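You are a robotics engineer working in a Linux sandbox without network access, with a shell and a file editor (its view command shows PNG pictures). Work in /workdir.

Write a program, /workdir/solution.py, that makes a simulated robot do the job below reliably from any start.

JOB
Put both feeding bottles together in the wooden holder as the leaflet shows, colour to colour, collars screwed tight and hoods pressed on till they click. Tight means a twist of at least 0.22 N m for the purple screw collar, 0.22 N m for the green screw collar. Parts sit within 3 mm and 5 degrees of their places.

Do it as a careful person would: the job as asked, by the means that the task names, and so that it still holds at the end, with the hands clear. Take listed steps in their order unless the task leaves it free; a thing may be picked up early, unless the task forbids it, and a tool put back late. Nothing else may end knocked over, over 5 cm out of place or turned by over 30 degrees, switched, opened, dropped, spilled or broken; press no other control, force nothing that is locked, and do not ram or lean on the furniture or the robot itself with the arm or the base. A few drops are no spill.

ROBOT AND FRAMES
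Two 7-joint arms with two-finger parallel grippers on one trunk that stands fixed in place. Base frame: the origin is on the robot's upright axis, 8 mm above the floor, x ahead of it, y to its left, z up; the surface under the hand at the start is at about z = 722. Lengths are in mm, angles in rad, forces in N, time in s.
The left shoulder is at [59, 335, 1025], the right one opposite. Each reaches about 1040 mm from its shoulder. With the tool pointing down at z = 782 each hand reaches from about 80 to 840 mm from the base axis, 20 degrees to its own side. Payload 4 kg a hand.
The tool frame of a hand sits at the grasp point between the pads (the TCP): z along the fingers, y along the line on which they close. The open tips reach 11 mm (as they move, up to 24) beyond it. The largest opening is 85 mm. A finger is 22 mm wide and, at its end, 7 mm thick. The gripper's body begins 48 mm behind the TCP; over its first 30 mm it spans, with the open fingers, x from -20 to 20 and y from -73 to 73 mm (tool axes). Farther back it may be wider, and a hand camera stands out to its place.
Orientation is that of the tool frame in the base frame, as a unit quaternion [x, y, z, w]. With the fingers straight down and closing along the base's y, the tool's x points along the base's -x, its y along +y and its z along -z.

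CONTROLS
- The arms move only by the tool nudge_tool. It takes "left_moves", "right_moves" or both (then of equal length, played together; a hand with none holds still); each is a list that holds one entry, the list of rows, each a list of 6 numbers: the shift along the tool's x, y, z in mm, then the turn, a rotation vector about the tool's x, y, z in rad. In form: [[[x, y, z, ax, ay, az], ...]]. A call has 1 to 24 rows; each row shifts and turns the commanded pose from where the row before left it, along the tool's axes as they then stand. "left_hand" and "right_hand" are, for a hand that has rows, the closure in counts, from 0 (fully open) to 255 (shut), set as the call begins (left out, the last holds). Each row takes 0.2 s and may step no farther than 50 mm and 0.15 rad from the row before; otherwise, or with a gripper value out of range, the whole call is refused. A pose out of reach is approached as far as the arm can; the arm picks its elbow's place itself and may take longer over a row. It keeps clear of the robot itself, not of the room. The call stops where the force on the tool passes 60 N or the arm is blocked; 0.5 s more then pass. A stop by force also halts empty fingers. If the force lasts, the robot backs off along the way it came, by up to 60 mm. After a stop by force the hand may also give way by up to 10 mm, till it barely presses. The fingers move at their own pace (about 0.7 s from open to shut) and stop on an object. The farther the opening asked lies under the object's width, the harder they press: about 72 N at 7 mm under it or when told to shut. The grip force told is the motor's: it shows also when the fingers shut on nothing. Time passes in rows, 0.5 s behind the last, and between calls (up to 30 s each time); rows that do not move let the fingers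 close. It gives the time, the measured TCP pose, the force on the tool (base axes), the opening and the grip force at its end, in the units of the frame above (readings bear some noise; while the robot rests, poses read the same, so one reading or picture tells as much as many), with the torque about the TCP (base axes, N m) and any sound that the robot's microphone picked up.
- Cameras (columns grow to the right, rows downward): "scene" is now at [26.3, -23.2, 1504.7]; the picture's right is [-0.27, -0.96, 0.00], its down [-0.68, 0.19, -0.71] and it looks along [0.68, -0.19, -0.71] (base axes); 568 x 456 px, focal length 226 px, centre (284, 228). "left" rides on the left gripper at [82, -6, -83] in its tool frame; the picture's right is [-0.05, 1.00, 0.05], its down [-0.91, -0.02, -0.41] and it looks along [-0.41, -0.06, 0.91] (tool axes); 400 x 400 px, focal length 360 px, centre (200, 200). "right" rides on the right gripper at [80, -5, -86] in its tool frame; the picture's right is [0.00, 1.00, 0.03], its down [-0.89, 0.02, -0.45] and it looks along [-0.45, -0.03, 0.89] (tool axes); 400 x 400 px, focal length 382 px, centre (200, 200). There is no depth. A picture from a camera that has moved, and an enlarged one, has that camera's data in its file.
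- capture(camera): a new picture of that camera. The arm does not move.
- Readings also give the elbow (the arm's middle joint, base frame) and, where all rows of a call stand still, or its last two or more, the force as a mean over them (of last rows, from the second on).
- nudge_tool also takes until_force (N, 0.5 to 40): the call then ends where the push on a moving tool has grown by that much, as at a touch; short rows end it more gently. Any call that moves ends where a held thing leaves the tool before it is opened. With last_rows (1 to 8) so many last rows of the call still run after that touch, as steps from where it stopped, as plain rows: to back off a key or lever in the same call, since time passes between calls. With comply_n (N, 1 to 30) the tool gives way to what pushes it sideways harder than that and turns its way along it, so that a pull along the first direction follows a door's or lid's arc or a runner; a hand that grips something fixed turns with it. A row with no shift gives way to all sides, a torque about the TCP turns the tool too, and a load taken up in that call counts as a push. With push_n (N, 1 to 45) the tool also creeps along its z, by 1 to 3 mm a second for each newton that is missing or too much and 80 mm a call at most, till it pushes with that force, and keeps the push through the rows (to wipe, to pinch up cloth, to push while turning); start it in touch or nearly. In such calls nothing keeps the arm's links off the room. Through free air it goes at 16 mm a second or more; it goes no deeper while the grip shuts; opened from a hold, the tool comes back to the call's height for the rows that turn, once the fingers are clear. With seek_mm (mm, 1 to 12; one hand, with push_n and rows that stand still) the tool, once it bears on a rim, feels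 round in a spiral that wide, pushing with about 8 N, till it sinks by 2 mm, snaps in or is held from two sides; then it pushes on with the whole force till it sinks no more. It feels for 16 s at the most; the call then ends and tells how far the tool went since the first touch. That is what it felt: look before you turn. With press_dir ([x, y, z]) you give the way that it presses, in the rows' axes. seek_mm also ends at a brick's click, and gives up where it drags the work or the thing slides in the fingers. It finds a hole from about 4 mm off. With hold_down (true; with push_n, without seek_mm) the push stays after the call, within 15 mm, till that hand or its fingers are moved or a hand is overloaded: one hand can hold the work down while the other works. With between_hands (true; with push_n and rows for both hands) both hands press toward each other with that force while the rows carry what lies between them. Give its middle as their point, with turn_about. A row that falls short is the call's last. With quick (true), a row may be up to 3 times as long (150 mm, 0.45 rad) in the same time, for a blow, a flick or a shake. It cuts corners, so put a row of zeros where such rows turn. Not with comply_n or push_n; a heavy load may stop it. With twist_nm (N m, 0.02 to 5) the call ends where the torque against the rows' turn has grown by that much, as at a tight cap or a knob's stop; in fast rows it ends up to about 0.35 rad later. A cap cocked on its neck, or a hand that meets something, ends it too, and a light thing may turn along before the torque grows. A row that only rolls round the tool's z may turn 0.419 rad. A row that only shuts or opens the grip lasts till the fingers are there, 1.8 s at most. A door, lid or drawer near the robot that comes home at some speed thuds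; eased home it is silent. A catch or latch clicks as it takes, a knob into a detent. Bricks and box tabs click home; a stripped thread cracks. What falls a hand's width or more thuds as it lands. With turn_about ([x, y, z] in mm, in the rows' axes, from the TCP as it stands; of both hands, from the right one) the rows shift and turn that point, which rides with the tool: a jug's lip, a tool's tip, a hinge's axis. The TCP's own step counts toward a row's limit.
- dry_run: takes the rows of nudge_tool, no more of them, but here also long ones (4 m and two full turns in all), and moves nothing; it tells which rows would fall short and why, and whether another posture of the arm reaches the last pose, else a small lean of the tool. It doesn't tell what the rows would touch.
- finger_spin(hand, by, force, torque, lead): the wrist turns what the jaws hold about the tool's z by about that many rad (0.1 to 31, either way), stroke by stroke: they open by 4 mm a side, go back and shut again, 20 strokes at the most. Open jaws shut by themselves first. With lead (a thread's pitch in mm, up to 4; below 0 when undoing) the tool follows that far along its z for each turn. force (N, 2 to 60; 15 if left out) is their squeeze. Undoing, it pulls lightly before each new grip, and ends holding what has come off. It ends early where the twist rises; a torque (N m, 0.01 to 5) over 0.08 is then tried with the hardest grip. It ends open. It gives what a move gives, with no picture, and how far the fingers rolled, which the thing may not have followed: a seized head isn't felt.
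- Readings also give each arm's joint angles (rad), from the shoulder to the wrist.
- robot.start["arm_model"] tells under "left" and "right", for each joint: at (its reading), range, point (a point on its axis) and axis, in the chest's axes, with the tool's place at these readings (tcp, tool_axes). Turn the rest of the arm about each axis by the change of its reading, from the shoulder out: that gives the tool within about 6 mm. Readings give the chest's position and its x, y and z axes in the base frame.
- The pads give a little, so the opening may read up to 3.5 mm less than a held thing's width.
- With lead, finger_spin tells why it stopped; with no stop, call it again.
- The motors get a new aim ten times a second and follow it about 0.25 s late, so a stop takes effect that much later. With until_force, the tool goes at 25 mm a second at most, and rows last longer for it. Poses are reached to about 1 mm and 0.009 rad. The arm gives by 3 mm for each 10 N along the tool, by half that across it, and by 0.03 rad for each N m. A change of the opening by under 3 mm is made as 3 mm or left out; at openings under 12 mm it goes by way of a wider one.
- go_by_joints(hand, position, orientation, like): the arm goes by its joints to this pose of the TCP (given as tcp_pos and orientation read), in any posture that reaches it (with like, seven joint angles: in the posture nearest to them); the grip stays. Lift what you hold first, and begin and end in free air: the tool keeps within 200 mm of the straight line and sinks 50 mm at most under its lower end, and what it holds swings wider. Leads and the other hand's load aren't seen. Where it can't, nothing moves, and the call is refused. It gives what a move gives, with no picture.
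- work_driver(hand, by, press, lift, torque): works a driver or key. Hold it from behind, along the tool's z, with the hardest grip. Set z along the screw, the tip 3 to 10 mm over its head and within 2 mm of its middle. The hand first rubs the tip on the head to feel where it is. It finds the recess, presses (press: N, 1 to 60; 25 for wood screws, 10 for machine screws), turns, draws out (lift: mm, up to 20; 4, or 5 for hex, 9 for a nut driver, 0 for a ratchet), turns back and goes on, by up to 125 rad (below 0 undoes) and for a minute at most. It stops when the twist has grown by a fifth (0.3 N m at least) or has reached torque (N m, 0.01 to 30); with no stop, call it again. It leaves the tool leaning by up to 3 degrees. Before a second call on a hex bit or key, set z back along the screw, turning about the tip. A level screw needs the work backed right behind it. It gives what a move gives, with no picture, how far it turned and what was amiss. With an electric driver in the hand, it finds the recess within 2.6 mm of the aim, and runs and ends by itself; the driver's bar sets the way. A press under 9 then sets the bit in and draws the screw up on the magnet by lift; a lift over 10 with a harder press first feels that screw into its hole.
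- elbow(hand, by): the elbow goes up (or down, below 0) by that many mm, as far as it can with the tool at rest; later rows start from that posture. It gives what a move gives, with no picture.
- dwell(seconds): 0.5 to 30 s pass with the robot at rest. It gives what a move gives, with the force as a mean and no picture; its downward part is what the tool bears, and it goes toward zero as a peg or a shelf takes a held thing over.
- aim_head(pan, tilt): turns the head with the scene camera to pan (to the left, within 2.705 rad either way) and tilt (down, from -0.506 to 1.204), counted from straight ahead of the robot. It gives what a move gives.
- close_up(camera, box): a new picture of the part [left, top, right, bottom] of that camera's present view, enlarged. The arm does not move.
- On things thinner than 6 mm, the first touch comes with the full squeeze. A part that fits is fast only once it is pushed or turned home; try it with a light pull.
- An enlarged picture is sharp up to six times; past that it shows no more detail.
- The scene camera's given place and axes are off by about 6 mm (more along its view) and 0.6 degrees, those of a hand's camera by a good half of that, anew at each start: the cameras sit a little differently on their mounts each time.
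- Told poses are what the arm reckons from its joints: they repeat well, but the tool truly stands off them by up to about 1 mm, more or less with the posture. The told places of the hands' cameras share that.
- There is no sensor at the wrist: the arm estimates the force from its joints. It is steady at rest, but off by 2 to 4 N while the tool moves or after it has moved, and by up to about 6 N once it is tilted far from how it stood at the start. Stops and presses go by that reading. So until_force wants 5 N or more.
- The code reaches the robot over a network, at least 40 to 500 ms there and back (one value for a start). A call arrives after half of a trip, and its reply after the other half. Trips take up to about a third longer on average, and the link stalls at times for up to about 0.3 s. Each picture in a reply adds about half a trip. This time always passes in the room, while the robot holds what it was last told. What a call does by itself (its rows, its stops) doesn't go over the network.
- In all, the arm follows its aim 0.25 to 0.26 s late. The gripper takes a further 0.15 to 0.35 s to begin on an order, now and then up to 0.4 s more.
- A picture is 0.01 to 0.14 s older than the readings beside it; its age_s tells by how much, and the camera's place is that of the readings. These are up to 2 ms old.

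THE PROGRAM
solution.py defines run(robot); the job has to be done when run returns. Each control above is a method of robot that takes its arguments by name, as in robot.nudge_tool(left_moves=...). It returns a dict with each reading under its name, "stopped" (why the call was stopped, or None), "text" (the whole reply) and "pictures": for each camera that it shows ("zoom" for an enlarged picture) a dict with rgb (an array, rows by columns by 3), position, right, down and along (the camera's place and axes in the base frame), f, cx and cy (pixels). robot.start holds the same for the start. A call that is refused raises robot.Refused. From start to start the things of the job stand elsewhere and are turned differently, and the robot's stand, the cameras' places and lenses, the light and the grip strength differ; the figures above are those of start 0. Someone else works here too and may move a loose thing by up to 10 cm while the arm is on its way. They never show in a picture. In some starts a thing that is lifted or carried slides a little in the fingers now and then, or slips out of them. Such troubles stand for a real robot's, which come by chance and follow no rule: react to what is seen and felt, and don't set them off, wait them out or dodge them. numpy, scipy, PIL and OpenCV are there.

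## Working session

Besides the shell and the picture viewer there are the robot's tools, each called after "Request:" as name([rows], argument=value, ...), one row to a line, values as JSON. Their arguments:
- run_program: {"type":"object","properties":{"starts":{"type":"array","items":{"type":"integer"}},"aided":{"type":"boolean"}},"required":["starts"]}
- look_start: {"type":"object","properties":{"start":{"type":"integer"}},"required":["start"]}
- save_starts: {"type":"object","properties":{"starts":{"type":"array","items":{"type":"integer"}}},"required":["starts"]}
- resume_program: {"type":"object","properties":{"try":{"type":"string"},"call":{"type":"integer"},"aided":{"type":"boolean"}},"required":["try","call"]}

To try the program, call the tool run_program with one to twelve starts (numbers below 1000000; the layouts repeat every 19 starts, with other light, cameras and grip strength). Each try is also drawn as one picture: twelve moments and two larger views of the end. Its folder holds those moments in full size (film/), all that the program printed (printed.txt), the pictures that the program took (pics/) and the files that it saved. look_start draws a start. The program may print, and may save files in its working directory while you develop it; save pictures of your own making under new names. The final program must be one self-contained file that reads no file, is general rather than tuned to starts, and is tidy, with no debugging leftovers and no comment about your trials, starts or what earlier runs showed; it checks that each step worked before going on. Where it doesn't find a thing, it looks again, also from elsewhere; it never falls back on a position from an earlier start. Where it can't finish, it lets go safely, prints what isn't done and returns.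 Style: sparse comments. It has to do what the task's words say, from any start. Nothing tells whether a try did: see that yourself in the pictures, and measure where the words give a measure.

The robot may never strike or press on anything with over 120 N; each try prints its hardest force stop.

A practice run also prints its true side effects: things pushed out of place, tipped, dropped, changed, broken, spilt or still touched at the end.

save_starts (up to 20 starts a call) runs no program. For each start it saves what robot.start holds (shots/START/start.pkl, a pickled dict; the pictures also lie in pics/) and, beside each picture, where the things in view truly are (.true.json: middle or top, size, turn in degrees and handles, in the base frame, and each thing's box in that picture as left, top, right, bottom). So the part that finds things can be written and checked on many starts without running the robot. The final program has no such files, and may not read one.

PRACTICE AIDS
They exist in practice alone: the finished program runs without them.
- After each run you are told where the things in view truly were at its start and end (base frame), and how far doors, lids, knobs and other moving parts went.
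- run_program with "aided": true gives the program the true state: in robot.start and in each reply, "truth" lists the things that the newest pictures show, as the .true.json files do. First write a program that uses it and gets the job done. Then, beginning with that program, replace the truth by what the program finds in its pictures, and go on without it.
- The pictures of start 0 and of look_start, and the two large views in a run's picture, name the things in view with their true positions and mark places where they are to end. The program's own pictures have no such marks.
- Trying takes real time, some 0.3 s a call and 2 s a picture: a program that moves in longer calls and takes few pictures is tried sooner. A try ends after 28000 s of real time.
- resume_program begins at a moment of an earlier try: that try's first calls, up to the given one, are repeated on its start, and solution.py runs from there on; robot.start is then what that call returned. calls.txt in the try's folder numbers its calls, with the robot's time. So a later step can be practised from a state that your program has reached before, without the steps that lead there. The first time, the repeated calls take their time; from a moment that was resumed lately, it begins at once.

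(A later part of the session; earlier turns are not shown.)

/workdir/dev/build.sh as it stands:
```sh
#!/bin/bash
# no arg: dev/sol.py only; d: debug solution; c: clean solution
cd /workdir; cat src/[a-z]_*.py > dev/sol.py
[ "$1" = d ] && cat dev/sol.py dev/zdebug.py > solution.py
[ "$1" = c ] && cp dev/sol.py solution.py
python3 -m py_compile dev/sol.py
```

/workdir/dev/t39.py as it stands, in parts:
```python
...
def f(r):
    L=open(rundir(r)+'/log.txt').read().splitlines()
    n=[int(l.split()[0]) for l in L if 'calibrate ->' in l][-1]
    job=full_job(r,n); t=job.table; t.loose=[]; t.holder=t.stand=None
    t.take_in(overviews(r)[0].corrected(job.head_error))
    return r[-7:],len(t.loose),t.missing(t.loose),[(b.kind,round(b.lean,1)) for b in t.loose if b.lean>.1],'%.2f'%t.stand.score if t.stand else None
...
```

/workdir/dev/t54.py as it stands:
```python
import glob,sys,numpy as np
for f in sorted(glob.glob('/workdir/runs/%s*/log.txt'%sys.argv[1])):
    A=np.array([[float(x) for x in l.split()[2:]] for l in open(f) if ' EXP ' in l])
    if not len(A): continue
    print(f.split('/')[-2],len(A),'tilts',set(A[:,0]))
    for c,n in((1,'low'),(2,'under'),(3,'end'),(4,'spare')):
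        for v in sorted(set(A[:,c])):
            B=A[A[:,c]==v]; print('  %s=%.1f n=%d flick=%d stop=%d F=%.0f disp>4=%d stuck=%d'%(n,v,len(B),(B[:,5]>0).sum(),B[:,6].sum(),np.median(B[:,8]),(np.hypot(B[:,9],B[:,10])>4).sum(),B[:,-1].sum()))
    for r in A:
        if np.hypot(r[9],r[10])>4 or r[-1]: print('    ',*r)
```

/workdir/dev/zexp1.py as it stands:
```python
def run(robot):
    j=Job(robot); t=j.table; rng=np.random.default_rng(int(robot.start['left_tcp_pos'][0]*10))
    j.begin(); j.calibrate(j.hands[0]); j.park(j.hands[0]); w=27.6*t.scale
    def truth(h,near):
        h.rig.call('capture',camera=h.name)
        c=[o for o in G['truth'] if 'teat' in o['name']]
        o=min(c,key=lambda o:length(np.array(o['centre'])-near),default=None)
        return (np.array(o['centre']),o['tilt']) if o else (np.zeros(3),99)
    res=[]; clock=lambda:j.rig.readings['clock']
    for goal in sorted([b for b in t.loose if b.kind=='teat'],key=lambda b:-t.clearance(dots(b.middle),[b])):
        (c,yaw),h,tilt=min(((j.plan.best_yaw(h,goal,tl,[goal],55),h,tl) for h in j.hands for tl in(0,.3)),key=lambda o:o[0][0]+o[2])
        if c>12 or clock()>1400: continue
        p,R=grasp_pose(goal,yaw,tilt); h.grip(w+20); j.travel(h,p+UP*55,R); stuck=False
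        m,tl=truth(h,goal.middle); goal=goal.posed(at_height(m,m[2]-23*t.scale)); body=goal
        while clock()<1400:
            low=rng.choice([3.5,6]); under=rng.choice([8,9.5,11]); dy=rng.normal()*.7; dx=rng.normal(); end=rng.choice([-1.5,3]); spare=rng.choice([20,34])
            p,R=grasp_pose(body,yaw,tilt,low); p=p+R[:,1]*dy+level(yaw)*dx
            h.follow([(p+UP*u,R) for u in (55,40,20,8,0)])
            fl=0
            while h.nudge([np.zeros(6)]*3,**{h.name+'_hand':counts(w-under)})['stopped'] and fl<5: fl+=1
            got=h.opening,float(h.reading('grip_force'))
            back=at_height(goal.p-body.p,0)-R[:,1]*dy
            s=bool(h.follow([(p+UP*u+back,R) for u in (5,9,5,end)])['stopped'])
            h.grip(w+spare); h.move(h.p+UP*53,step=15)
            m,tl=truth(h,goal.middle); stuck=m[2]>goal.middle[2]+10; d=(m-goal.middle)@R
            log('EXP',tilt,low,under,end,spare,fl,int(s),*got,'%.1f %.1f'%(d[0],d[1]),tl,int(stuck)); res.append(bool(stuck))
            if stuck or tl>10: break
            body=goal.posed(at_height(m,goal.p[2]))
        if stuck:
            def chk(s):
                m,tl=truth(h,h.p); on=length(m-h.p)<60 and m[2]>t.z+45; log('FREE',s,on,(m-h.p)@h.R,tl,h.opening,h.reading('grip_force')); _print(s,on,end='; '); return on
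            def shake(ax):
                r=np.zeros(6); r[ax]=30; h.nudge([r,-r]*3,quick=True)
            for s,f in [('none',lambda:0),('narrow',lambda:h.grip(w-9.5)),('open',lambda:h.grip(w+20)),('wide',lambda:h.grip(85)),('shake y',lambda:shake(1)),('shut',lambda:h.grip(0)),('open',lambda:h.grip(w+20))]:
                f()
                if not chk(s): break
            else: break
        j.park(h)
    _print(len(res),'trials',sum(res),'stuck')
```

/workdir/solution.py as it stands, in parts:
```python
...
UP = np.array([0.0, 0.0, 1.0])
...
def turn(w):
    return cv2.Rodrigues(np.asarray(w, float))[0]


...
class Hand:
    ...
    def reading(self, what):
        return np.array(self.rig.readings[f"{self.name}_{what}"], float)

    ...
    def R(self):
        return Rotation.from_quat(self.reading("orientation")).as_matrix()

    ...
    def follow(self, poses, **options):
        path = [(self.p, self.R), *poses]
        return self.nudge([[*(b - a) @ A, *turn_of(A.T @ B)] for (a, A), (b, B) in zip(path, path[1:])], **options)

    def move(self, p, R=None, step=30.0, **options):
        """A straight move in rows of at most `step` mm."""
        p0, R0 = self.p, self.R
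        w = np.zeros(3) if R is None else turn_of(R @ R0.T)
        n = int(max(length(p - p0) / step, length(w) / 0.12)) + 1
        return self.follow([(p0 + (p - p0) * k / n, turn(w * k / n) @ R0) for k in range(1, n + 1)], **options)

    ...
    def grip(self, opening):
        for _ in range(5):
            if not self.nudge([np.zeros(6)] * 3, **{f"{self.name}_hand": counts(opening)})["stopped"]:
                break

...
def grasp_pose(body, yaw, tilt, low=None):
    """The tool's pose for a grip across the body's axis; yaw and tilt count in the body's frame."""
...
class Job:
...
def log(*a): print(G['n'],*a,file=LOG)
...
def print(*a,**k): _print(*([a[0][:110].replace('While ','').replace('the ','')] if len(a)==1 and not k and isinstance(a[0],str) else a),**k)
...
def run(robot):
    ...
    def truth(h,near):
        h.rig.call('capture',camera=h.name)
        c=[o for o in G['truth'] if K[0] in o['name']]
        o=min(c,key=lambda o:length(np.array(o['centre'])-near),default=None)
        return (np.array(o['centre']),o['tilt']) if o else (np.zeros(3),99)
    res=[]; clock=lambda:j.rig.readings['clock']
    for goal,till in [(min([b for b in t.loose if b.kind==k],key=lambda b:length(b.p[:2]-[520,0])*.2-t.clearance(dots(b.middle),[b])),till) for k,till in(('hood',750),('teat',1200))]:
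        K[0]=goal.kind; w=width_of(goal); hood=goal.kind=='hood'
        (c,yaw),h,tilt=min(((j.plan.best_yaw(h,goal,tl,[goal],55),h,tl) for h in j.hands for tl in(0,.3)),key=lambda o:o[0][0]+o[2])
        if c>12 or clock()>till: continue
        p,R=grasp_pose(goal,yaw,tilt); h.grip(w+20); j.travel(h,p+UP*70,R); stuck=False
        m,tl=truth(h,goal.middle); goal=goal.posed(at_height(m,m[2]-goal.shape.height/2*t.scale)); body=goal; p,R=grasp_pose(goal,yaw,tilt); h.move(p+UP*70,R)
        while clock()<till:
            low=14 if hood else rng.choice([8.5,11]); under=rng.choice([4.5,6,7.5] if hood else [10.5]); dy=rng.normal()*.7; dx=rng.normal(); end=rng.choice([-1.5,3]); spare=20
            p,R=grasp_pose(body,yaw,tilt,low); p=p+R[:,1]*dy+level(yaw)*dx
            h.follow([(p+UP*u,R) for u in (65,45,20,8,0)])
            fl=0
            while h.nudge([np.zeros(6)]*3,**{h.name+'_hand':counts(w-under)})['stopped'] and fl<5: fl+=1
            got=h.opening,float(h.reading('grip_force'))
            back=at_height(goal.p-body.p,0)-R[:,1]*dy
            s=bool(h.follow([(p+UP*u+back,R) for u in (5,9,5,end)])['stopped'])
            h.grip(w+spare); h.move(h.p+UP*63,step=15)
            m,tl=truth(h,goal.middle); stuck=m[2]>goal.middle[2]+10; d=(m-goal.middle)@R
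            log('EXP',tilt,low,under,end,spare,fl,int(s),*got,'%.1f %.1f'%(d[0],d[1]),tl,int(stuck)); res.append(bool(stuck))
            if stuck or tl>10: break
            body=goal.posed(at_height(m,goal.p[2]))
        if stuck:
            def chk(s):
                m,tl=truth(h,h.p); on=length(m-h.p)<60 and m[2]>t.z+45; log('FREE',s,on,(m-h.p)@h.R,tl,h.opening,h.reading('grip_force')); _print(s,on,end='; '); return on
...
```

Request:
run_program(starts=[401,305,311,16], aided=true)

```text
start 401: the program ran to its end; ended at 785 s after 516 calls; force stops 0; side effects: fb teat0 is still touched; picture: runs/055_start401/film.png
truly, at the start (base frame, mm): bottle holder middle [701.0, -307.0, 751.0], turned 97.0 degrees; purple feeding bottle middle [500.0, 247.0, 791.0], turned -92.0 degrees; vent insert middle [783.0, 171.0, 743.0], turned 25.0 degrees; latex teat middle [537.0, -115.0, 755.0], turned 6.0 degrees; green feeding bottle middle [583.0, -537.0, 791.0], turned 170.0 degrees; vent insert middle [510.0, -38.0, 743.0], turned -46.0 degrees; vent tube middle [707.0, 300.0, 786.0], turned -128.0 degrees; latex teat middle [631.0, -78.0, 755.0], turned -176.0 degrees; purple screw collar middle [628.0, 14.0, 743.0], turned 172.0 degrees; purple bottle hood middle [566.0, 258.0, 759.0], turned 109.0 degrees; green screw collar middle [466.0, -257.0, 743.0], turned -172.0 degrees; green bottle hood middle [676.0, 204.0, 759.0], turned -51.0 degrees; tube stand middle [707.0, 323.0, 751.0], turned -92.0 degrees
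truly, at the end (base frame, mm): bottle holder middle [701.0, -307.0, 751.0], turned 97.0 degrees; purple feeding bottle middle [500.0, 247.0, 791.0], turned -92.0 degrees; latex teat middle [529.0, -123.0, 822.0], turned 5.0 degrees; green feeding bottle middle [583.0, -537.0, 791.0], turned 170.0 degrees; vent insert middle [510.0, -38.0, 743.0], turned -46.0 degrees; latex teat middle [631.0, -78.0, 755.0], turned -176.0 degrees; purple screw collar middle [628.0, 14.0, 743.0], turned 172.0 degrees; purple bottle hood middle [566.0, 258.0, 759.0], turned 109.0 degrees; green screw collar middle [466.0, -257.0, 743.0], turned -172.0 degrees; green bottle hood middle [677.0, 205.0, 759.0], turned -60.0 degrees; leaflet middle [958.0, -52.0, 864.0], turned -106.0 degrees
none True; narrow True; open True; wide True; shake y True; shut True; open True; 79 trials 1 stuck

start 305: the program ran to its end; ended at 839 s after 537 calls; force stops 0; side effects: none; picture: runs/055_start305/film.png
truly, at the start (base frame, mm): bottle holder middle [652.0, -223.0, 741.0], turned 103.0 degrees; purple feeding bottle middle [846.0, -485.0, 782.0], turned -159.0 degrees; vent insert middle [539.0, 9.0, 734.0], turned -45.0 degrees; vent tube middle [783.0, 205.0, 777.0], turned -17.0 degrees; latex teat middle [747.0, -266.0, 746.0], turned -39.0 degrees; green feeding bottle middle [636.0, 215.0, 782.0], turned 92.0 degrees; vent insert middle [542.0, -391.0, 734.0], turned 79.0 degrees; vent tube middle [758.0, 165.0, 777.0], turned 129.0 degrees; latex teat middle [498.0, 281.0, 746.0], turned 151.0 degrees; purple screw collar middle [475.0, 73.0, 733.0], turned -77.0 degrees; purple bottle hood middle [656.0, 0.0, 750.0], turned -172.0 degrees; green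 screw collar middle [462.0, -345.0, 733.0], turned -68.0 degrees; green bottle hood middle [605.0, 347.0, 750.0], turned 25.0 degrees; tube stand middle [771.0, 185.0, 741.0], turned -122.0 degrees
truly, at the end (base frame, mm): bottle holder middle [652.0, -223.0, 741.0], turned 103.0 degrees; purple feeding bottle middle [846.0, -485.0, 782.0], turned -159.0 degrees; vent insert middle [539.0, 9.0, 734.0], turned -45.0 degrees; vent tube middle [783.0, 205.0, 777.0], turned -17.0 degrees; latex teat middle [747.0, -266.0, 746.0], turned -39.0 degrees; green feeding bottle middle [636.0, 215.0, 782.0], turned 92.0 degrees; vent insert middle [542.0, -391.0, 734.0], turned 79.0 degrees; vent tube middle [758.0, 165.0, 777.0], turned 129.0 degrees; latex teat middle [503.0, 320.0, 735.0], turned -173.0 degrees; purple screw collar middle [475.0, 73.0, 733.0], turned -77.0 degrees; purple bottle hood middle [655.0, -1.0, 750.0], turned -165.0 degrees; green screw collar middle [462.0, -345.0, 733.0], turned -68.0 degrees; green bottle hood middle [605.0, 347.0, 750.0], turned 25.0 degrees
none True; narrow True; open False; 81 trials 1 stuck

start 311: the program ran to its end; ended at 950 s after 652 calls; force stops 0; side effects: fb teat1 is still touched; picture: runs/055_start311/film.png
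truly, at the start (base frame, mm): bottle holder middle [710.0, -30.0, 748.0], turned 74.0 degrees; purple feeding bottle middle [620.0, -275.0, 792.0], turned -118.0 degrees; vent insert middle [652.0, -529.0, 739.0], turned 89.0 degrees; vent tube middle [703.0, 216.0, 787.0], turned 163.0 degrees; latex teat middle [538.0, -273.0, 753.0], turned -83.0 degrees; green feeding bottle middle [874.0, 154.0, 792.0], turned -2.0 degrees; vent insert middle [525.0, -404.0, 739.0], turned -24.0 degrees; vent tube middle [698.0, 163.0, 787.0], turned 150.0 degrees; latex teat middle [482.0, -206.0, 753.0], turned -178.0 degrees; purple screw collar middle [790.0, -219.0, 739.0], turned -127.0 degrees; purple bottle hood middle [623.0, 65.0, 757.0], turned -27.0 degrees; green screw collar middle [530.0, 162.0, 739.0], turned 133.0 degrees; green bottle hood middle [486.0, -522.0, 757.0], turned -72.0 degrees; tube stand middle [700.0, 190.0, 748.0], turned -95.0 degrees
truly, at the end (base frame, mm): bottle holder middle [710.0, -30.0, 748.0], turned 74.0 degrees; purple feeding bottle middle [620.0, -275.0, 792.0], turned -118.0 degrees; vent insert middle [652.0, -529.0, 739.0], turned 89.0 degrees; vent tube middle [703.0, 216.0, 787.0], turned 163.0 degrees; latex teat middle [538.0, -273.0, 753.0], turned -83.0 degrees; green feeding bottle middle [874.0, 154.0, 792.0], turned -2.0 degrees; vent insert middle [525.0, -404.0, 739.0], turned -24.0 degrees; vent tube middle [698.0, 163.0, 787.0], turned 150.0 degrees; latex teat middle [480.0, -195.0, 816.0], turned -179.0 degrees; purple screw collar middle [790.0, -219.0, 739.0], turned -127.0 degrees; purple bottle hood middle [624.0, 65.0, 757.0], turned -15.0 degrees; green screw collar middle [530.0, 162.0, 739.0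], turned 133.0 degrees; green bottle hood middle [486.0, -522.0, 757.0], turned -72.0 degrees
none True; narrow True; open True; wide True; shake y True; shut True; open True; 97 trials 1 stuck

start 16: the program ran to its end; ended at 1214 s after 687 calls; force stops 0; side effects: none; picture: runs/055_start16/film.png
truly, at the start (base frame, mm): bottle holder middle [664.0, -116.0, 752.0], turned -77.0 degrees; purple feeding bottle middle [540.0, -469.0, 795.0], turned -5.0 degrees; vent insert middle [524.0, -137.0, 744.0], turned 151.0 degrees; vent tube middle [772.0, 335.0, 790.0], turned -46.0 degrees; latex teat middle [692.0, 93.0, 757.0], turned 142.0 degrees; green feeding bottle middle [931.0, 261.0, 795.0], turned -14.0 degrees; vent insert middle [545.0, -274.0, 744.0], turned 160.0 degrees; vent tube middle [765.0, 285.0, 790.0], turned -14.0 degrees; latex teat middle [643.0, -257.0, 757.0], turned -175.0 degrees; purple screw collar middle [770.0, 132.0, 743.0], turned -123.0 degrees; purple bottle hood middle [755.0, -335.0, 761.0], turned 32.0 degrees; green screw collar middle [712.0, -439.0, 743.0], turned -167.0 degrees; green bottle hood middle [629.0, 200.0, 761.0], turned 98.0 degrees; tube stand middle [769.0, 310.0, 752.0], turned -98.0 degrees
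truly, at the end (base frame, mm): bottle holder middle [664.0, -116.0, 752.0], turned -77.0 degrees; purple feeding bottle middle [540.0, -469.0, 795.0], turned -5.0 degrees; vent insert middle [524.0, -137.0, 744.0], turned 151.0 degrees; vent tube middle [772.0, 335.0, 790.0], turned -46.0 degrees; latex teat middle [693.0, 93.0, 757.0], turned 150.0 degrees; green feeding bottle middle [931.0, 261.0, 795.0], turned -14.0 degrees; vent insert middle [545.0, -274.0, 744.0], turned 160.0 degrees; vent tube middle [765.0, 285.0, 790.0], turned -14.0 degrees; latex teat middle [643.0, -257.0, 757.0], turned -175.0 degrees; purple screw collar middle [770.0, 132.0, 743.0], turned -123.0 degrees; purple bottle hood middle [755.0, -335.0, 761.0], turned 32.0 degrees; green screw collar middle [712.0, -439.0, 743.0], turned -167.0 degrees; green bottle hood middle [629.0, 199.0, 761.0], turned 90.0 degrees
109 trials 0 stuck
```

```bash
cd /workdir && cp dev/solution_052.py solution.py; python3 dev/t54.py 055 | grep -v "spare\|end="; grep -h FREE runs/055*/log.txt; grep -h " EXP " runs/055_start401/log.txt | tail -4;  grep -h " EXP " runs/055_start311/log.txt | tail -8
```

```text
055_start16 109 tilts {np.float64(0.0)}
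  low=8.5 n=20 flick=0 stop=0 F=12 disp>4=0 stuck=0
  low=11.0 n=22 flick=0 stop=0 F=12 disp>4=0 stuck=0
  low=14.0 n=67 flick=3 stop=0 F=7 disp>4=0 stuck=0
  under=4.5 n=22 flick=0 stop=0 F=4 disp>4=0 stuck=0
  under=6.0 n=20 flick=3 stop=0 F=7 disp>4=0 stuck=0
  under=7.5 n=25 flick=0 stop=0 F=10 disp>4=0 stuck=0
  under=10.5 n=42 flick=0 stop=0 F=12 disp>4=0 stuck=0
055_start305 81 tilts {np.float64(0.0)}
  low=8.5 n=4 flick=0 stop=0 F=19 disp>4=1 stuck=1
  low=11.0 n=4 flick=0 stop=0 F=18 disp>4=0 stuck=0
  low=14.0 n=73 flick=11 stop=1 F=15 disp>4=0 stuck=0
  under=4.5 n=24 flick=11 stop=1 F=10 disp>4=0 stuck=0
  under=6.0 n=25 flick=0 stop=0 F=14 disp>4=0 stuck=0
  under=7.5 n=24 flick=0 stop=0 F=19 disp>4=0 stuck=0
  under=10.5 n=8 flick=0 stop=0 F=18 disp>4=1 stuck=1
     0.0 8.5 10.5 3.0 20.0 0.0 0.0 17.8 19.2 1.0 -11.0 5.0 1.0
055_start311 97 tilts {np.float64(0.0)}
  low=8.5 n=8 flick=0 stop=0 F=14 disp>4=1 stuck=1
  low=11.0 n=12 flick=1 stop=0 F=13 disp>4=3 stuck=0
  low=14.0 n=77 flick=19 stop=1 F=10 disp>4=0 stuck=0
  under=4.5 n=22 flick=5 stop=1 F=6 disp>4=0 stuck=0
  under=6.0 n=29 flick=13 stop=0 F=10 disp>4=0 stuck=0
  under=7.5 n=26 flick=1 stop=0 F=12 disp>4=0 stuck=0
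  under=10.5 n=20 flick=1 stop=0 F=13 disp>4=4 stuck=1
     0.0 11.0 10.5 3.0 20.0 0.0 0.0 19.8 11.6 0.9 -11.2 0.0 0.0
     0.0 11.0 10.5 -1.5 20.0 0.0 0.0 20.5 11.8 -0.0 -11.4 0.0 0.0
     0.0 11.0 10.5 3.0 20.0 0.0 0.0 20.5 12.8 -0.0 -11.4 0.0 0.0
     0.0 8.5 10.5 -1.5 20.0 0.0 0.0 19.8 15.7 1.4 -13.1 4.0 1.0
055_start401 79 tilts {np.float64(0.0)}
  low=11.0 n=1 flick=0 stop=0 F=21 disp>4=1 stuck=1
  low=14.0 n=78 flick=0 stop=0 F=21 disp>4=0 stuck=0
  under=4.5 n=23 flick=0 stop=0 F=12 disp>4=0 stuck=0
  under=6.0 n=32 flick=0 stop=0 F=21 disp>4=0 stuck=0
  under=7.5 n=23 flick=0 stop=0 F=29 disp>4=0 stuck=0
  under=10.5 n=1 flick=0 stop=0 F=21 disp>4=1 stuck=1
     0.0 11.0 10.5 3.0 20.0 0.0 0.0 17.5 20.8 0.0 12.7 7.0 1.0
532 FREE none True [  2.96 -11.     8.12] 5 45.1 0.1
534 FREE narrow True [ 3.22  5.01 11.29] 6 17.8 13.7
536 FREE open False [  7.04 -38.86  86.38] 106 45.5 0.1
640 FREE none True [ -0.31 -12.51   6.72] 4 48.3 0.0
642 FREE narrow True [-0.76  0.12  9.9 ] 4 26.2 58.6
644 FREE open True [ -0.75 -11.28   6.92] 4 47.5 0.1
646 FREE wide True [ -0.82 -29.98  -3.04] 4 84.7 0.0
648 FREE shake y True [ -0.56 -29.8   -2.9 ] 4 84.7 0.1
650 FREE shut True [-0.64  0.45 10.2 ] 4 27.4 58.9
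652 FREE open True [ -0.63 -10.95   7.2 ] 4 48.3 0.0
504 FREE none True [ 0.12 12.77 11.63] 7 45.8 0.1
506 FREE narrow True [ 0.12  0.19 13.8 ] 7 22.4 36.4
508 FREE open True [ 0.15 11.51 10.82] 8 45.5 0.0
510 FREE wide True [ 0.17 31.32 -0.15] 8 85.0 0.0
512 FREE shake y True [-0.18 31.54  0.21] 8 85.0 0.1
514 FREE shut True [ 0.05 -1.23 13.8 ] 8 22.4 53.5
516 FREE open True [ 0.02 11.49 10.77] 8 45.5 0.0
478 EXP 0 14 7.5 3.0 20 0 0 41.3 27.7 1.0 -0.3 0 0
484 EXP 0 14 7.5 -1.5 20 0 0 41.3 27.4 0.0 -0.0 0 0
490 EXP 0 14 7.5 3.0 20 0 0 41.3 29.5 0.7 -1.2 0 0
503 EXP 0 11.0 10.5 3.0 20 0 0 17.5 20.8 0.0 12.7 7 1
597 EXP 0 11.0 10.5 3.0 20 0 0 20.5 12.8 -0.0 -11.4 0 0
603 EXP 0 8.5 10.5 -1.5 20 0 0 20.1 14.8 0.0 -0.0 0 0
609 EXP 0 8.5 10.5 3.0 20 0 0 20.1 13.7 0.0 -0.0 0 0
615 EXP 0 11.0 10.5 3.0 20 0 0 20.1 12.0 0.3 -1.0 0 0
621 EXP 0 11.0 10.5 -1.5 20 0 0 20.5 14.6 1.0 0.3 0 0
627 EXP 0 8.5 10.5 -1.5 20 0 0 20.1 14.1 0.0 -0.0 0 0
633 EXP 0 8.5 10.5 3.0 20 0 0 20.5 11.4 0.0 -0.0 0 0
639 EXP 0 8.5 10.5 -1.5 20 0 0 19.8 15.7 1.4 -13.1 4 1
```

```bash
cd /workdir && python3 - <<'EOF'
import glob,numpy as np,re
for f in sorted(glob.glob('/workdir/runs/05[45]*/log.txt')):
    A=np.array([[float(x) for x in l.split()[2:]] for l in open(f) if ' EXP ' in l])
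    if not len(A): continue
    s=float(re.findall(r'(\d\.\d\d\d)\d*\)\)$',[l for l in open(f) if 'calibrate ->' in l][-1].strip())[0])
    print(f.split('/')[-2],s,*['%s%.1f:%.1f/%.0f'%('h' if h else 't',u,(48 if h else 27.6)*s-np.median(B[:,7]),np.median(B[:,8])) for h in(0,1) for u in sorted(set(A[:,2])) if len(B:=A[(A[:,2]==u)&((A[:,1]==14)==h)])])
s=open('/workdir/dev/zexp1.py').read()
s=s.replace("for h in j.hands for tl in(0,.3))","for h in j.hands if h not in dead for tl in(0,.3))").replace("res=[];","res=[]; dead=[];")
s=s.replace("; body=goal\n","; body=goal; p,R=grasp_pose(goal,yaw,tilt); h.move(p+UP*55,R)\n")
s=s.replace("low=rng.choice([3.5,6]); under=rng.choice([8,9.5,11])","n=len(res); low,under,spare=(10,10.5,rng.choice([1,2])) if n<50 else (6,9.5,0) if n<95 else (10,10.5,0)").replace("; spare=rng.choice([20,34])","")
s=s.replace("h.grip(w+spare);","[h.grip(w-u) for u in [(-20,),(6,-20),(7,3.3,-20)][spare]];")
s=s.replace("            else: break\n        j.park","            else: dead.append(h)\n        j.park").replace(",('wide',lambda:h.grip(85)),('shake y',lambda:shake(1)),('shut',lambda:h.grip(0)),('open',lambda:h.grip(w+20))","")
open('/workdir/dev/zexp3.py','w').write(s)
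EOF
dev/build.sh d; cat dev/zexp3.py >> solution.py; python3 -m py_compile solution.py
```

```text
054_start401 0.939 t8.0:6.7/8 t9.5:8.1/13 t11.0:8.8/19
054_start402 1.073 t8.0:5.1/26 t9.5:5.7/32 t11.0:6.0/38
054_start404 0.934 t8.0:6.5/9 t9.5:7.4/14 t11.0:8.2/20
055_start16 1.011 t10.5:7.8/12 h4.5:3.6/4 h6.0:5.0/7 h7.5:5.7/10
055_start305 0.935 t10.5:8.3/18 h4.5:3.3/10 h6.0:4.0/14 h7.5:4.7/19
055_start311 1.039 t10.5:8.6/13 h4.5:3.9/6 h6.0:5.1/10 h7.5:5.6/12
055_start401 0.938 t10.5:8.4/21 h4.5:2.7/12 h6.0:3.4/21 h7.5:3.7/29
```

Request:
run_program(starts=[401,305,311], aided=true)

```text
start 401: the program ran to its end; ended at 193 s after 102 calls; force stops 0; side effects: fb teat0 is still touched; fb teat1 is still touched; fb teat1 does not stay where it was left; picture: runs/056_start401/film.png
truly, at the start (base frame, mm): bottle holder middle [701.0, -307.0, 751.0], turned 97.0 degrees; purple feeding bottle middle [500.0, 247.0, 791.0], turned -92.0 degrees; vent insert middle [783.0, 171.0, 743.0], turned 25.0 degrees; latex teat middle [537.0, -115.0, 755.0], turned 6.0 degrees; green feeding bottle middle [583.0, -537.0, 791.0], turned 170.0 degrees; vent insert middle [510.0, -38.0, 743.0], turned -46.0 degrees; vent tube middle [707.0, 300.0, 786.0], turned -128.0 degrees; latex teat middle [631.0, -78.0, 755.0], turned -176.0 degrees; purple screw collar middle [628.0, 14.0, 743.0], turned 172.0 degrees; purple bottle hood middle [566.0, 258.0, 759.0], turned 109.0 degrees; green screw collar middle [466.0, -257.0, 743.0], turned -172.0 degrees; green bottle hood middle [676.0, 204.0, 759.0], turned -51.0 degrees; tube stand middle [707.0, 323.0, 751.0], turned -92.0 degrees
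truly, at the end (base frame, mm): bottle holder middle [701.0, -307.0, 751.0], turned 97.0 degrees; purple feeding bottle middle [500.0, 247.0, 791.0], turned -92.0 degrees; vent insert middle [783.0, 171.0, 743.0], turned 25.0 degrees; vent tube middle [708.0, 346.0, 786.0], turned 176.0 degrees; latex teat middle [322.0, 528.0, 1050.0], turned 79.0 degrees; green feeding bottle middle [583.0, -537.0, 791.0], turned 170.0 degrees; vent insert middle [510.0, -38.0, 743.0], turned -46.0 degrees; vent tube middle [707.0, 300.0, 786.0], turned -128.0 degrees; latex teat middle [325.0, -528.0, 1050.0], turned 131.0 degrees; purple screw collar middle [628.0, 14.0, 743.0], turned 172.0 degrees; purple bottle hood middle [566.0, 258.0, 759.0], turned 109.0 degrees; green screw collar middle [466.0, -257.0, 743.0], turned -172.0 degrees; green bottle hood middle [676.0, 204.0, 759.0], turned -51.0 degrees
none True; narrow True; open True; none True; narrow True; open True; 8 trials 2 stuck

start 305: the program ran to its end; ended at 1408 s after 925 calls; force stops 0; side effects: none; picture: runs/056_start305/film.png
truly, at the start (base frame, mm): bottle holder middle [652.0, -223.0, 741.0], turned 103.0 degrees; purple feeding bottle middle [846.0, -485.0, 782.0], turned -159.0 degrees; vent insert middle [539.0, 9.0, 734.0], turned -45.0 degrees; vent tube middle [783.0, 205.0, 777.0], turned -17.0 degrees; latex teat middle [747.0, -266.0, 746.0], turned -39.0 degrees; green feeding bottle middle [636.0, 215.0, 782.0], turned 92.0 degrees; vent insert middle [542.0, -391.0, 734.0], turned 79.0 degrees; vent tube middle [758.0, 165.0, 777.0], turned 129.0 degrees; latex teat middle [498.0, 281.0, 746.0], turned 151.0 degrees; purple screw collar middle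 [475.0, 73.0, 733.0], turned -77.0 degrees; purple bottle hood middle [656.0, 0.0, 750.0], turned -172.0 degrees; green screw collar middle [462.0, -345.0, 733.0], turned -68.0 degrees; green bottle hood middle [605.0, 347.0, 750.0], turned 25.0 degrees; tube stand middle [771.0, 185.0, 741.0], turned -122.0 degrees
truly, at the end (base frame, mm): bottle holder middle [630.0, -169.0, 741.0], turned 102.0 degrees; purple feeding bottle middle [846.0, -485.0, 782.0], turned -159.0 degrees; vent insert middle [539.0, 9.0, 734.0], turned -45.0 degrees; vent tube middle [783.0, 205.0, 777.0], turned -17.0 degrees; latex teat middle [747.0, -267.0, 746.0], turned -31.0 degrees; green feeding bottle middle [636.0, 215.0, 782.0], turned 92.0 degrees; vent insert middle [542.0, -391.0, 734.0], turned 79.0 degrees; vent tube middle [758.0, 165.0, 777.0], turned 129.0 degrees; latex teat middle [499.0, 294.0, 746.0], turned 133.0 degrees; purple screw collar middle [475.0, 73.0, 733.0], turned -77.0 degrees; purple bottle hood middle [656.0, 0.0, 750.0], turned -172.0 degrees; green screw collar middle [462.0, -345.0, 733.0], turned -68.0 degrees; green bottle hood middle [605.0, 347.0, 750.0], turned 25.0 degrees
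none True; narrow False; 136 trials 1 stuck

start 311: the program ran to its end; ended at 1411 s after 973 calls; force stops 0; side effects: fb teat1 on the floor; picture: runs/056_start311/film.png
truly, at the start (base frame, mm): bottle holder middle [710.0, -30.0, 748.0], turned 74.0 degrees; purple feeding bottle middle [620.0, -275.0, 792.0], turned -118.0 degrees; vent insert middle [652.0, -529.0, 739.0], turned 89.0 degrees; vent tube middle [703.0, 216.0, 787.0], turned 163.0 degrees; latex teat middle [538.0, -273.0, 753.0], turned -83.0 degrees; green feeding bottle middle [874.0, 154.0, 792.0], turned -2.0 degrees; vent insert middle [525.0, -404.0, 739.0], turned -24.0 degrees; vent tube middle [698.0, 163.0, 787.0], turned 150.0 degrees; latex teat middle [482.0, -206.0, 753.0], turned -178.0 degrees; purple screw collar middle [790.0, -219.0, 739.0], turned -127.0 degrees; purple bottle hood middle [623.0, 65.0, 757.0], turned -27.0 degrees; green screw collar middle [530.0, 162.0, 739.0], turned 133.0 degrees; green bottle hood middle [486.0, -522.0, 757.0], turned -72.0 degrees; tube stand middle [700.0, 190.0, 748.0], turned -95.0 degrees
truly, at the end (base frame, mm): bottle holder middle [710.0, -30.0, 748.0], turned 74.0 degrees; purple feeding bottle middle [620.0, -275.0, 792.0], turned -118.0 degrees; vent insert middle [652.0, -529.0, 739.0], turned 89.0 degrees; vent tube middle [703.0, 216.0, 787.0], turned 163.0 degrees; latex teat middle [538.0, -274.0, 753.0], turned -92.0 degrees; green feeding bottle middle [874.0, 154.0, 792.0], turned -2.0 degrees; vent insert middle [525.0, -404.0, 739.0], turned -24.0 degrees; vent tube middle [698.0, 163.0, 787.0], turned 150.0 degrees; purple screw collar middle [790.0, -219.0, 739.0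], turned -127.0 degrees; purple bottle hood middle [623.0, 65.0, 757.0], turned -27.0 degrees; green screw collar middle [530.0, 162.0, 739.0], turned 133.0 degrees; green bottle hood middle [486.0, -522.0, 757.0], turned -72.0 degrees
none True; narrow True; open True; 140 trials 1 stuck
```

```bash
cd /workdir && cp dev/solution_052.py solution.py; python3 dev/t54.py 056 | grep -v "under=\|end="; grep -h "grip ->\|EXP\|>" runs/056_start401/log.txt | grep -v overview | tail -32 | cut -c1-110
```

```text
056_start305 136 tilts {np.float64(0.0), np.float64(0.3)}
  low=6.0 n=45 flick=0 stop=0 F=14 disp>4=16 stuck=0
  low=10.0 n=91 flick=0 stop=0 F=14 disp>4=1 stuck=1
  spare=0.0 n=86 flick=0 stop=0 F=14 disp>4=16 stuck=0
  spare=1.0 n=26 flick=0 stop=0 F=15 disp>4=0 stuck=0
  spare=2.0 n=24 flick=0 stop=0 F=16 disp>4=1 stuck=1
     0.0 10.0 10.5 -1.5 2.0 0.0 0.0 17.1 18.6 -0.0 -9.0 4.0 1.0
     0.3 6.0 9.5 3.0 0.0 0.0 0.0 17.8 10.9 0.2 -12.4 0.0 0.0
     0.3 6.0 9.5 -1.5 0.0 0.0 0.0 17.8 13.1 0.8 -7.0 0.0 0.0
     0.3 6.0 9.5 3.0 0.0 0.0 0.0 17.5 15.2 0.5 9.5 0.0 0.0
     0.3 6.0 9.5 3.0 0.0 0.0 0.0 17.5 13.1 0.3 -5.1 0.0 0.0
     0.3 6.0 9.5 -1.5 0.0 0.0 0.0 17.8 13.1 1.3 -9.0 0.0 0.0
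     0.3 6.0 9.5 -1.5 0.0 0.0 0.0 17.8 12.7 0.3 10.4 0.0 0.0
     0.3 6.0 9.5 -1.5 0.0 0.0 0.0 17.5 16.7 -0.0 -11.4 0.0 0.0
     0.3 6.0 9.5 -1.5 0.0 0.0 0.0 17.8 13.4 -0.9 11.1 0.0 0.0
     0.3 6.0 9.5 3.0 0.0 0.0 0.0 17.8 13.1 -1.8 10.9 0.0 0.0
     0.3 6.0 9.5 -1.5 0.0 0.0 0.0 17.8 12.8 -0.9 11.1 0.0 0.0
     0.3 6.0 9.5 3.0 0.0 0.0 0.0 17.5 13.7 0.9 -11.2 0.0 0.0
     0.3 6.0 9.5 -1.5 0.0 0.0 0.0 17.8 13.0 0.6 -6.1 0.0 0.0
     0.3 6.0 9.5 -1.5 0.0 0.0 0.0 17.8 11.5 -0.9 -4.4 0.0 0.0
     0.3 6.0 9.5 3.0 0.0 0.0 0.0 17.8 13.7 0.9 -11.2 0.0 0.0
     0.3 6.0 9.5 3.0 0.0 0.0 0.0 17.5 15.7 0.2 -12.4 0.0 0.0
     0.3 6.0 9.5 3.0 0.0 0.0 0.0 17.8 13.4 -1.0 -11.7 0.0 0.0
056_start311 140 tilts {np.float64(0.0), np.float64(0.3)}
  low=6.0 n=45 flick=8 stop=2 F=10 disp>4=4 stuck=0
  low=10.0 n=95 flick=3 stop=3 F=12 disp>4=1 stuck=1
  spare=0.0 n=90 flick=10 stop=2 F=11 disp>4=4 stuck=0
  spare=1.0 n=20 flick=1 stop=1 F=12 disp>4=0 stuck=0
  spare=2.0 n=30 flick=0 stop=2 F=12 disp>4=1 stuck=1
     0.0 10.0 10.5 -1.5 2.0 0.0 0.0 20.1 13.9 0.8 12.6 7.0 1.0
     0.3 6.0 9.5 -1.5 0.0 0.0 0.0 20.5 12.3 2.0 -3.5 0.0 0.0
     0.3 6.0 9.5 -1.5 0.0 0.0 0.0 20.1 2.9 1.3 -8.5 0.0 0.0
     0.3 6.0 9.5 -1.5 0.0 0.0 0.0 20.9 10.7 0.7 -5.0 0.0 0.0
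     0.3 6.0 9.5 3.0 0.0 0.0 0.0 20.9 10.3 -0.0 -7.1 0.0 0.0
056_start401 8 tilts {np.float64(0.0)}
  low=10.0 n=8 flick=0 stop=0 F=18 disp>4=2 stuck=2
  spare=1.0 n=2 flick=0 stop=0 F=16 disp>4=0 stuck=0
  spare=2.0 n=6 flick=0 stop=0 F=18 disp>4=2 stuck=2
     0.0 10.0 10.5 3.0 2.0 0.0 0.0 16.8 18.6 -0.3 12.5 4.0 1.0
     0.0 10.0 10.5 3.0 2.0 0.0 0.0 17.1 18.3 -0.7 -12.0 5.0 1.0
30 EXP 0 10 10.5 -1.5 2 0 0 17.5 16.8 0.0 0.0 0 0
34    grip -> right asked 18.9 got 16.4 F 34
35    grip -> right asked 22.6 got 23.1 F 2
36    grip -> right asked 45.9 got 45.8 F 0
38 EXP 0 10 10.5 3.0 2 0 0 17.5 20.9 0.4 1.4 0 0
42    grip -> right asked 19.9 got 20.6 F 4
43    grip -> right asked 45.9 got 45.1 F 0
45 EXP 0 10 10.5 3.0 1 0 0 17.5 14.9 0.5 -0.9 0 0
49    grip -> right asked 18.9 got 22.0 F 15
50    grip -> right asked 22.6 got 23.4 F 0
51    grip -> right asked 45.9 got 45.5 F 0
53 EXP 0 10 10.5 3.0 2 0 0 16.8 18.6 -0.3 12.5 4 1
55    grip -> right asked 16.4 got 24.1 F 49
57    grip -> right asked 45.9 got 45.1 F 0
60    grip -> left asked 45.9 got 45.1 F 0
68    grip -> left asked 18.9 got 19.6 F 7
69    grip -> left asked 22.6 got 22.8 F 2
70    grip -> left asked 45.9 got 45.8 F 0
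72 EXP 0 10 10.5 3.0 2 0 0 17.5 18.5 -2.1 -0.7 0 0
76    grip -> left asked 18.9 got 19.6 F 6
77    grip -> left asked 22.6 got 22.8 F 2
78    grip -> left asked 45.9 got 45.5 F 0
80 EXP 0 10 10.5 3.0 2 0 0 17.1 18.1 0.7 -0.7 0 0
84    grip -> left asked 19.9 got 25.9 F 2
85    grip -> left asked 45.9 got 45.5 F 0
87 EXP 0 10 10.5 -1.5 1 0 0 17.1 17.8 0.7 -0.7 0 0
91    grip -> left asked 18.9 got 21.7 F 19
92    grip -> left asked 22.6 got 22.0 F 0
93    grip -> left asked 45.9 got 45.1 F 0
95 EXP 0 10 10.5 3.0 2 0 0 17.1 18.3 -0.7 -12.0 5 1
97    grip -> left asked 16.4 got 23.4 F 54
99    grip -> left asked 45.9 got 44.8 F 0
```

```bash
cd /workdir; python3 - <<'EOF'
s=open('/workdir/dev/zexp3.py').read()
s=s.replace("w=27.6*t.scale","w=11*t.scale").replace("1400","(450 if not res else 820)").replace("if c>12 or clock()>(450 if not res else 820): continue","till=450 if not res else 820\n        if c>12: continue").replace("while clock()<(450 if not res else 820)","while clock()<till")
s=s.replace("n=len(res); low,under,spare=(10,10.5,rng.choice([1,2])) if n<50 else (6,9.5,0) if n<95 else (10,10.5,0)","low=rng.choice([28,31,34]); under=rng.choice([5,8,12]); spare=0")
s=s.replace("s=bool(h.follow([(p+UP*u+back,R) for u in (5,9,5,end)])['stopped'])","""s=bool(h.follow([(p+UP*u+back,R@turn([0,-a,0])) for u,a in ((8,0),(16,0),(22,.13),(22,.26),(22,.39))])['stopped'])
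            m,tl=truth(h,goal.middle); log('HELD',low,under,tl,((m-h.p)@h.R-(body.middle-p)@R).round(1),h.opening,h.reading('grip_force'))
            s|=bool(h.follow([(p+UP*u+back,R@turn([0,-a,0])) for u,a in ((22,.26),(22,.13),(16,0),(8,0),(end,0))])['stopped']) if not s else bool(h.move(p+back+UP*end,R))""")
open('/workdir/dev/zexp4.py','w').write(s)
EOF
dev/build.sh d; cat dev/zexp4.py >> solution.py; python3 -m py_compile solution.py; sed -n 10,34p dev/zexp4.py | cut -c1-190
```

```text
    res=[]; dead=[]; clock=lambda:j.rig.readings['clock']
    for goal in sorted([b for b in t.loose if b.kind=='teat'],key=lambda b:-t.clearance(dots(b.middle),[b])):
        (c,yaw),h,tilt=min(((j.plan.best_yaw(h,goal,tl,[goal],55),h,tl) for h in j.hands if h not in dead for tl in(0,.3)),key=lambda o:o[0][0]+o[2])
        till=450 if not res else 820
        if c>12: continue
        p,R=grasp_pose(goal,yaw,tilt); h.grip(w+20); j.travel(h,p+UP*55,R); stuck=False
        m,tl=truth(h,goal.middle); goal=goal.posed(at_height(m,m[2]-23*t.scale)); body=goal; p,R=grasp_pose(goal,yaw,tilt); h.move(p+UP*55,R)
        while clock()<till:
            low=rng.choice([28,31,34]); under=rng.choice([5,8,12]); spare=0; dy=rng.normal()*.7; dx=rng.normal(); end=rng.choice([-1.5,3])
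            p,R=grasp_pose(body,yaw,tilt,low); p=p+R[:,1]*dy+level(yaw)*dx
            h.follow([(p+UP*u,R) for u in (55,40,20,8,0)])
            fl=0
            while h.nudge([np.zeros(6)]*3,**{h.name+'_hand':counts(w-under)})['stopped'] and fl<5: fl+=1
            got=h.opening,float(h.reading('grip_force'))
            back=at_height(goal.p-body.p,0)-R[:,1]*dy
            s=bool(h.follow([(p+UP*u+back,R@turn([0,-a,0])) for u,a in ((8,0),(16,0),(22,.13),(22,.26),(22,.39))])['stopped'])
            m,tl=truth(h,goal.middle); log('HELD',low,under,tl,((m-h.p)@h.R-(body.middle-p)@R).round(1),h.opening,h.reading('grip_force'))
            s|=bool(h.follow([(p+UP*u+back,R@turn([0,-a,0])) for u,a in ((22,.26),(22,.13),(16,0),(8,0),(end,0))])['stopped']) if not s else bool(h.move(p+back+UP*end,R))
            [h.grip(w-u) for u in [(-20,),(6,-20),(7,3.3,-20)][spare]]; h.move(h.p+UP*53,step=15)
            m,tl=truth(h,goal.middle); stuck=m[2]>goal.middle[2]+10; d=(m-goal.middle)@R
            log('EXP',tilt,low,under,end,spare,fl,int(s),*got,'%.1f %.1f'%(d[0],d[1]),tl,int(stuck)); res.append(bool(stuck))
            if stuck or tl>10: break
            body=goal.posed(at_height(m,goal.p[2]))
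        if stuck:
            def chk(s):
```

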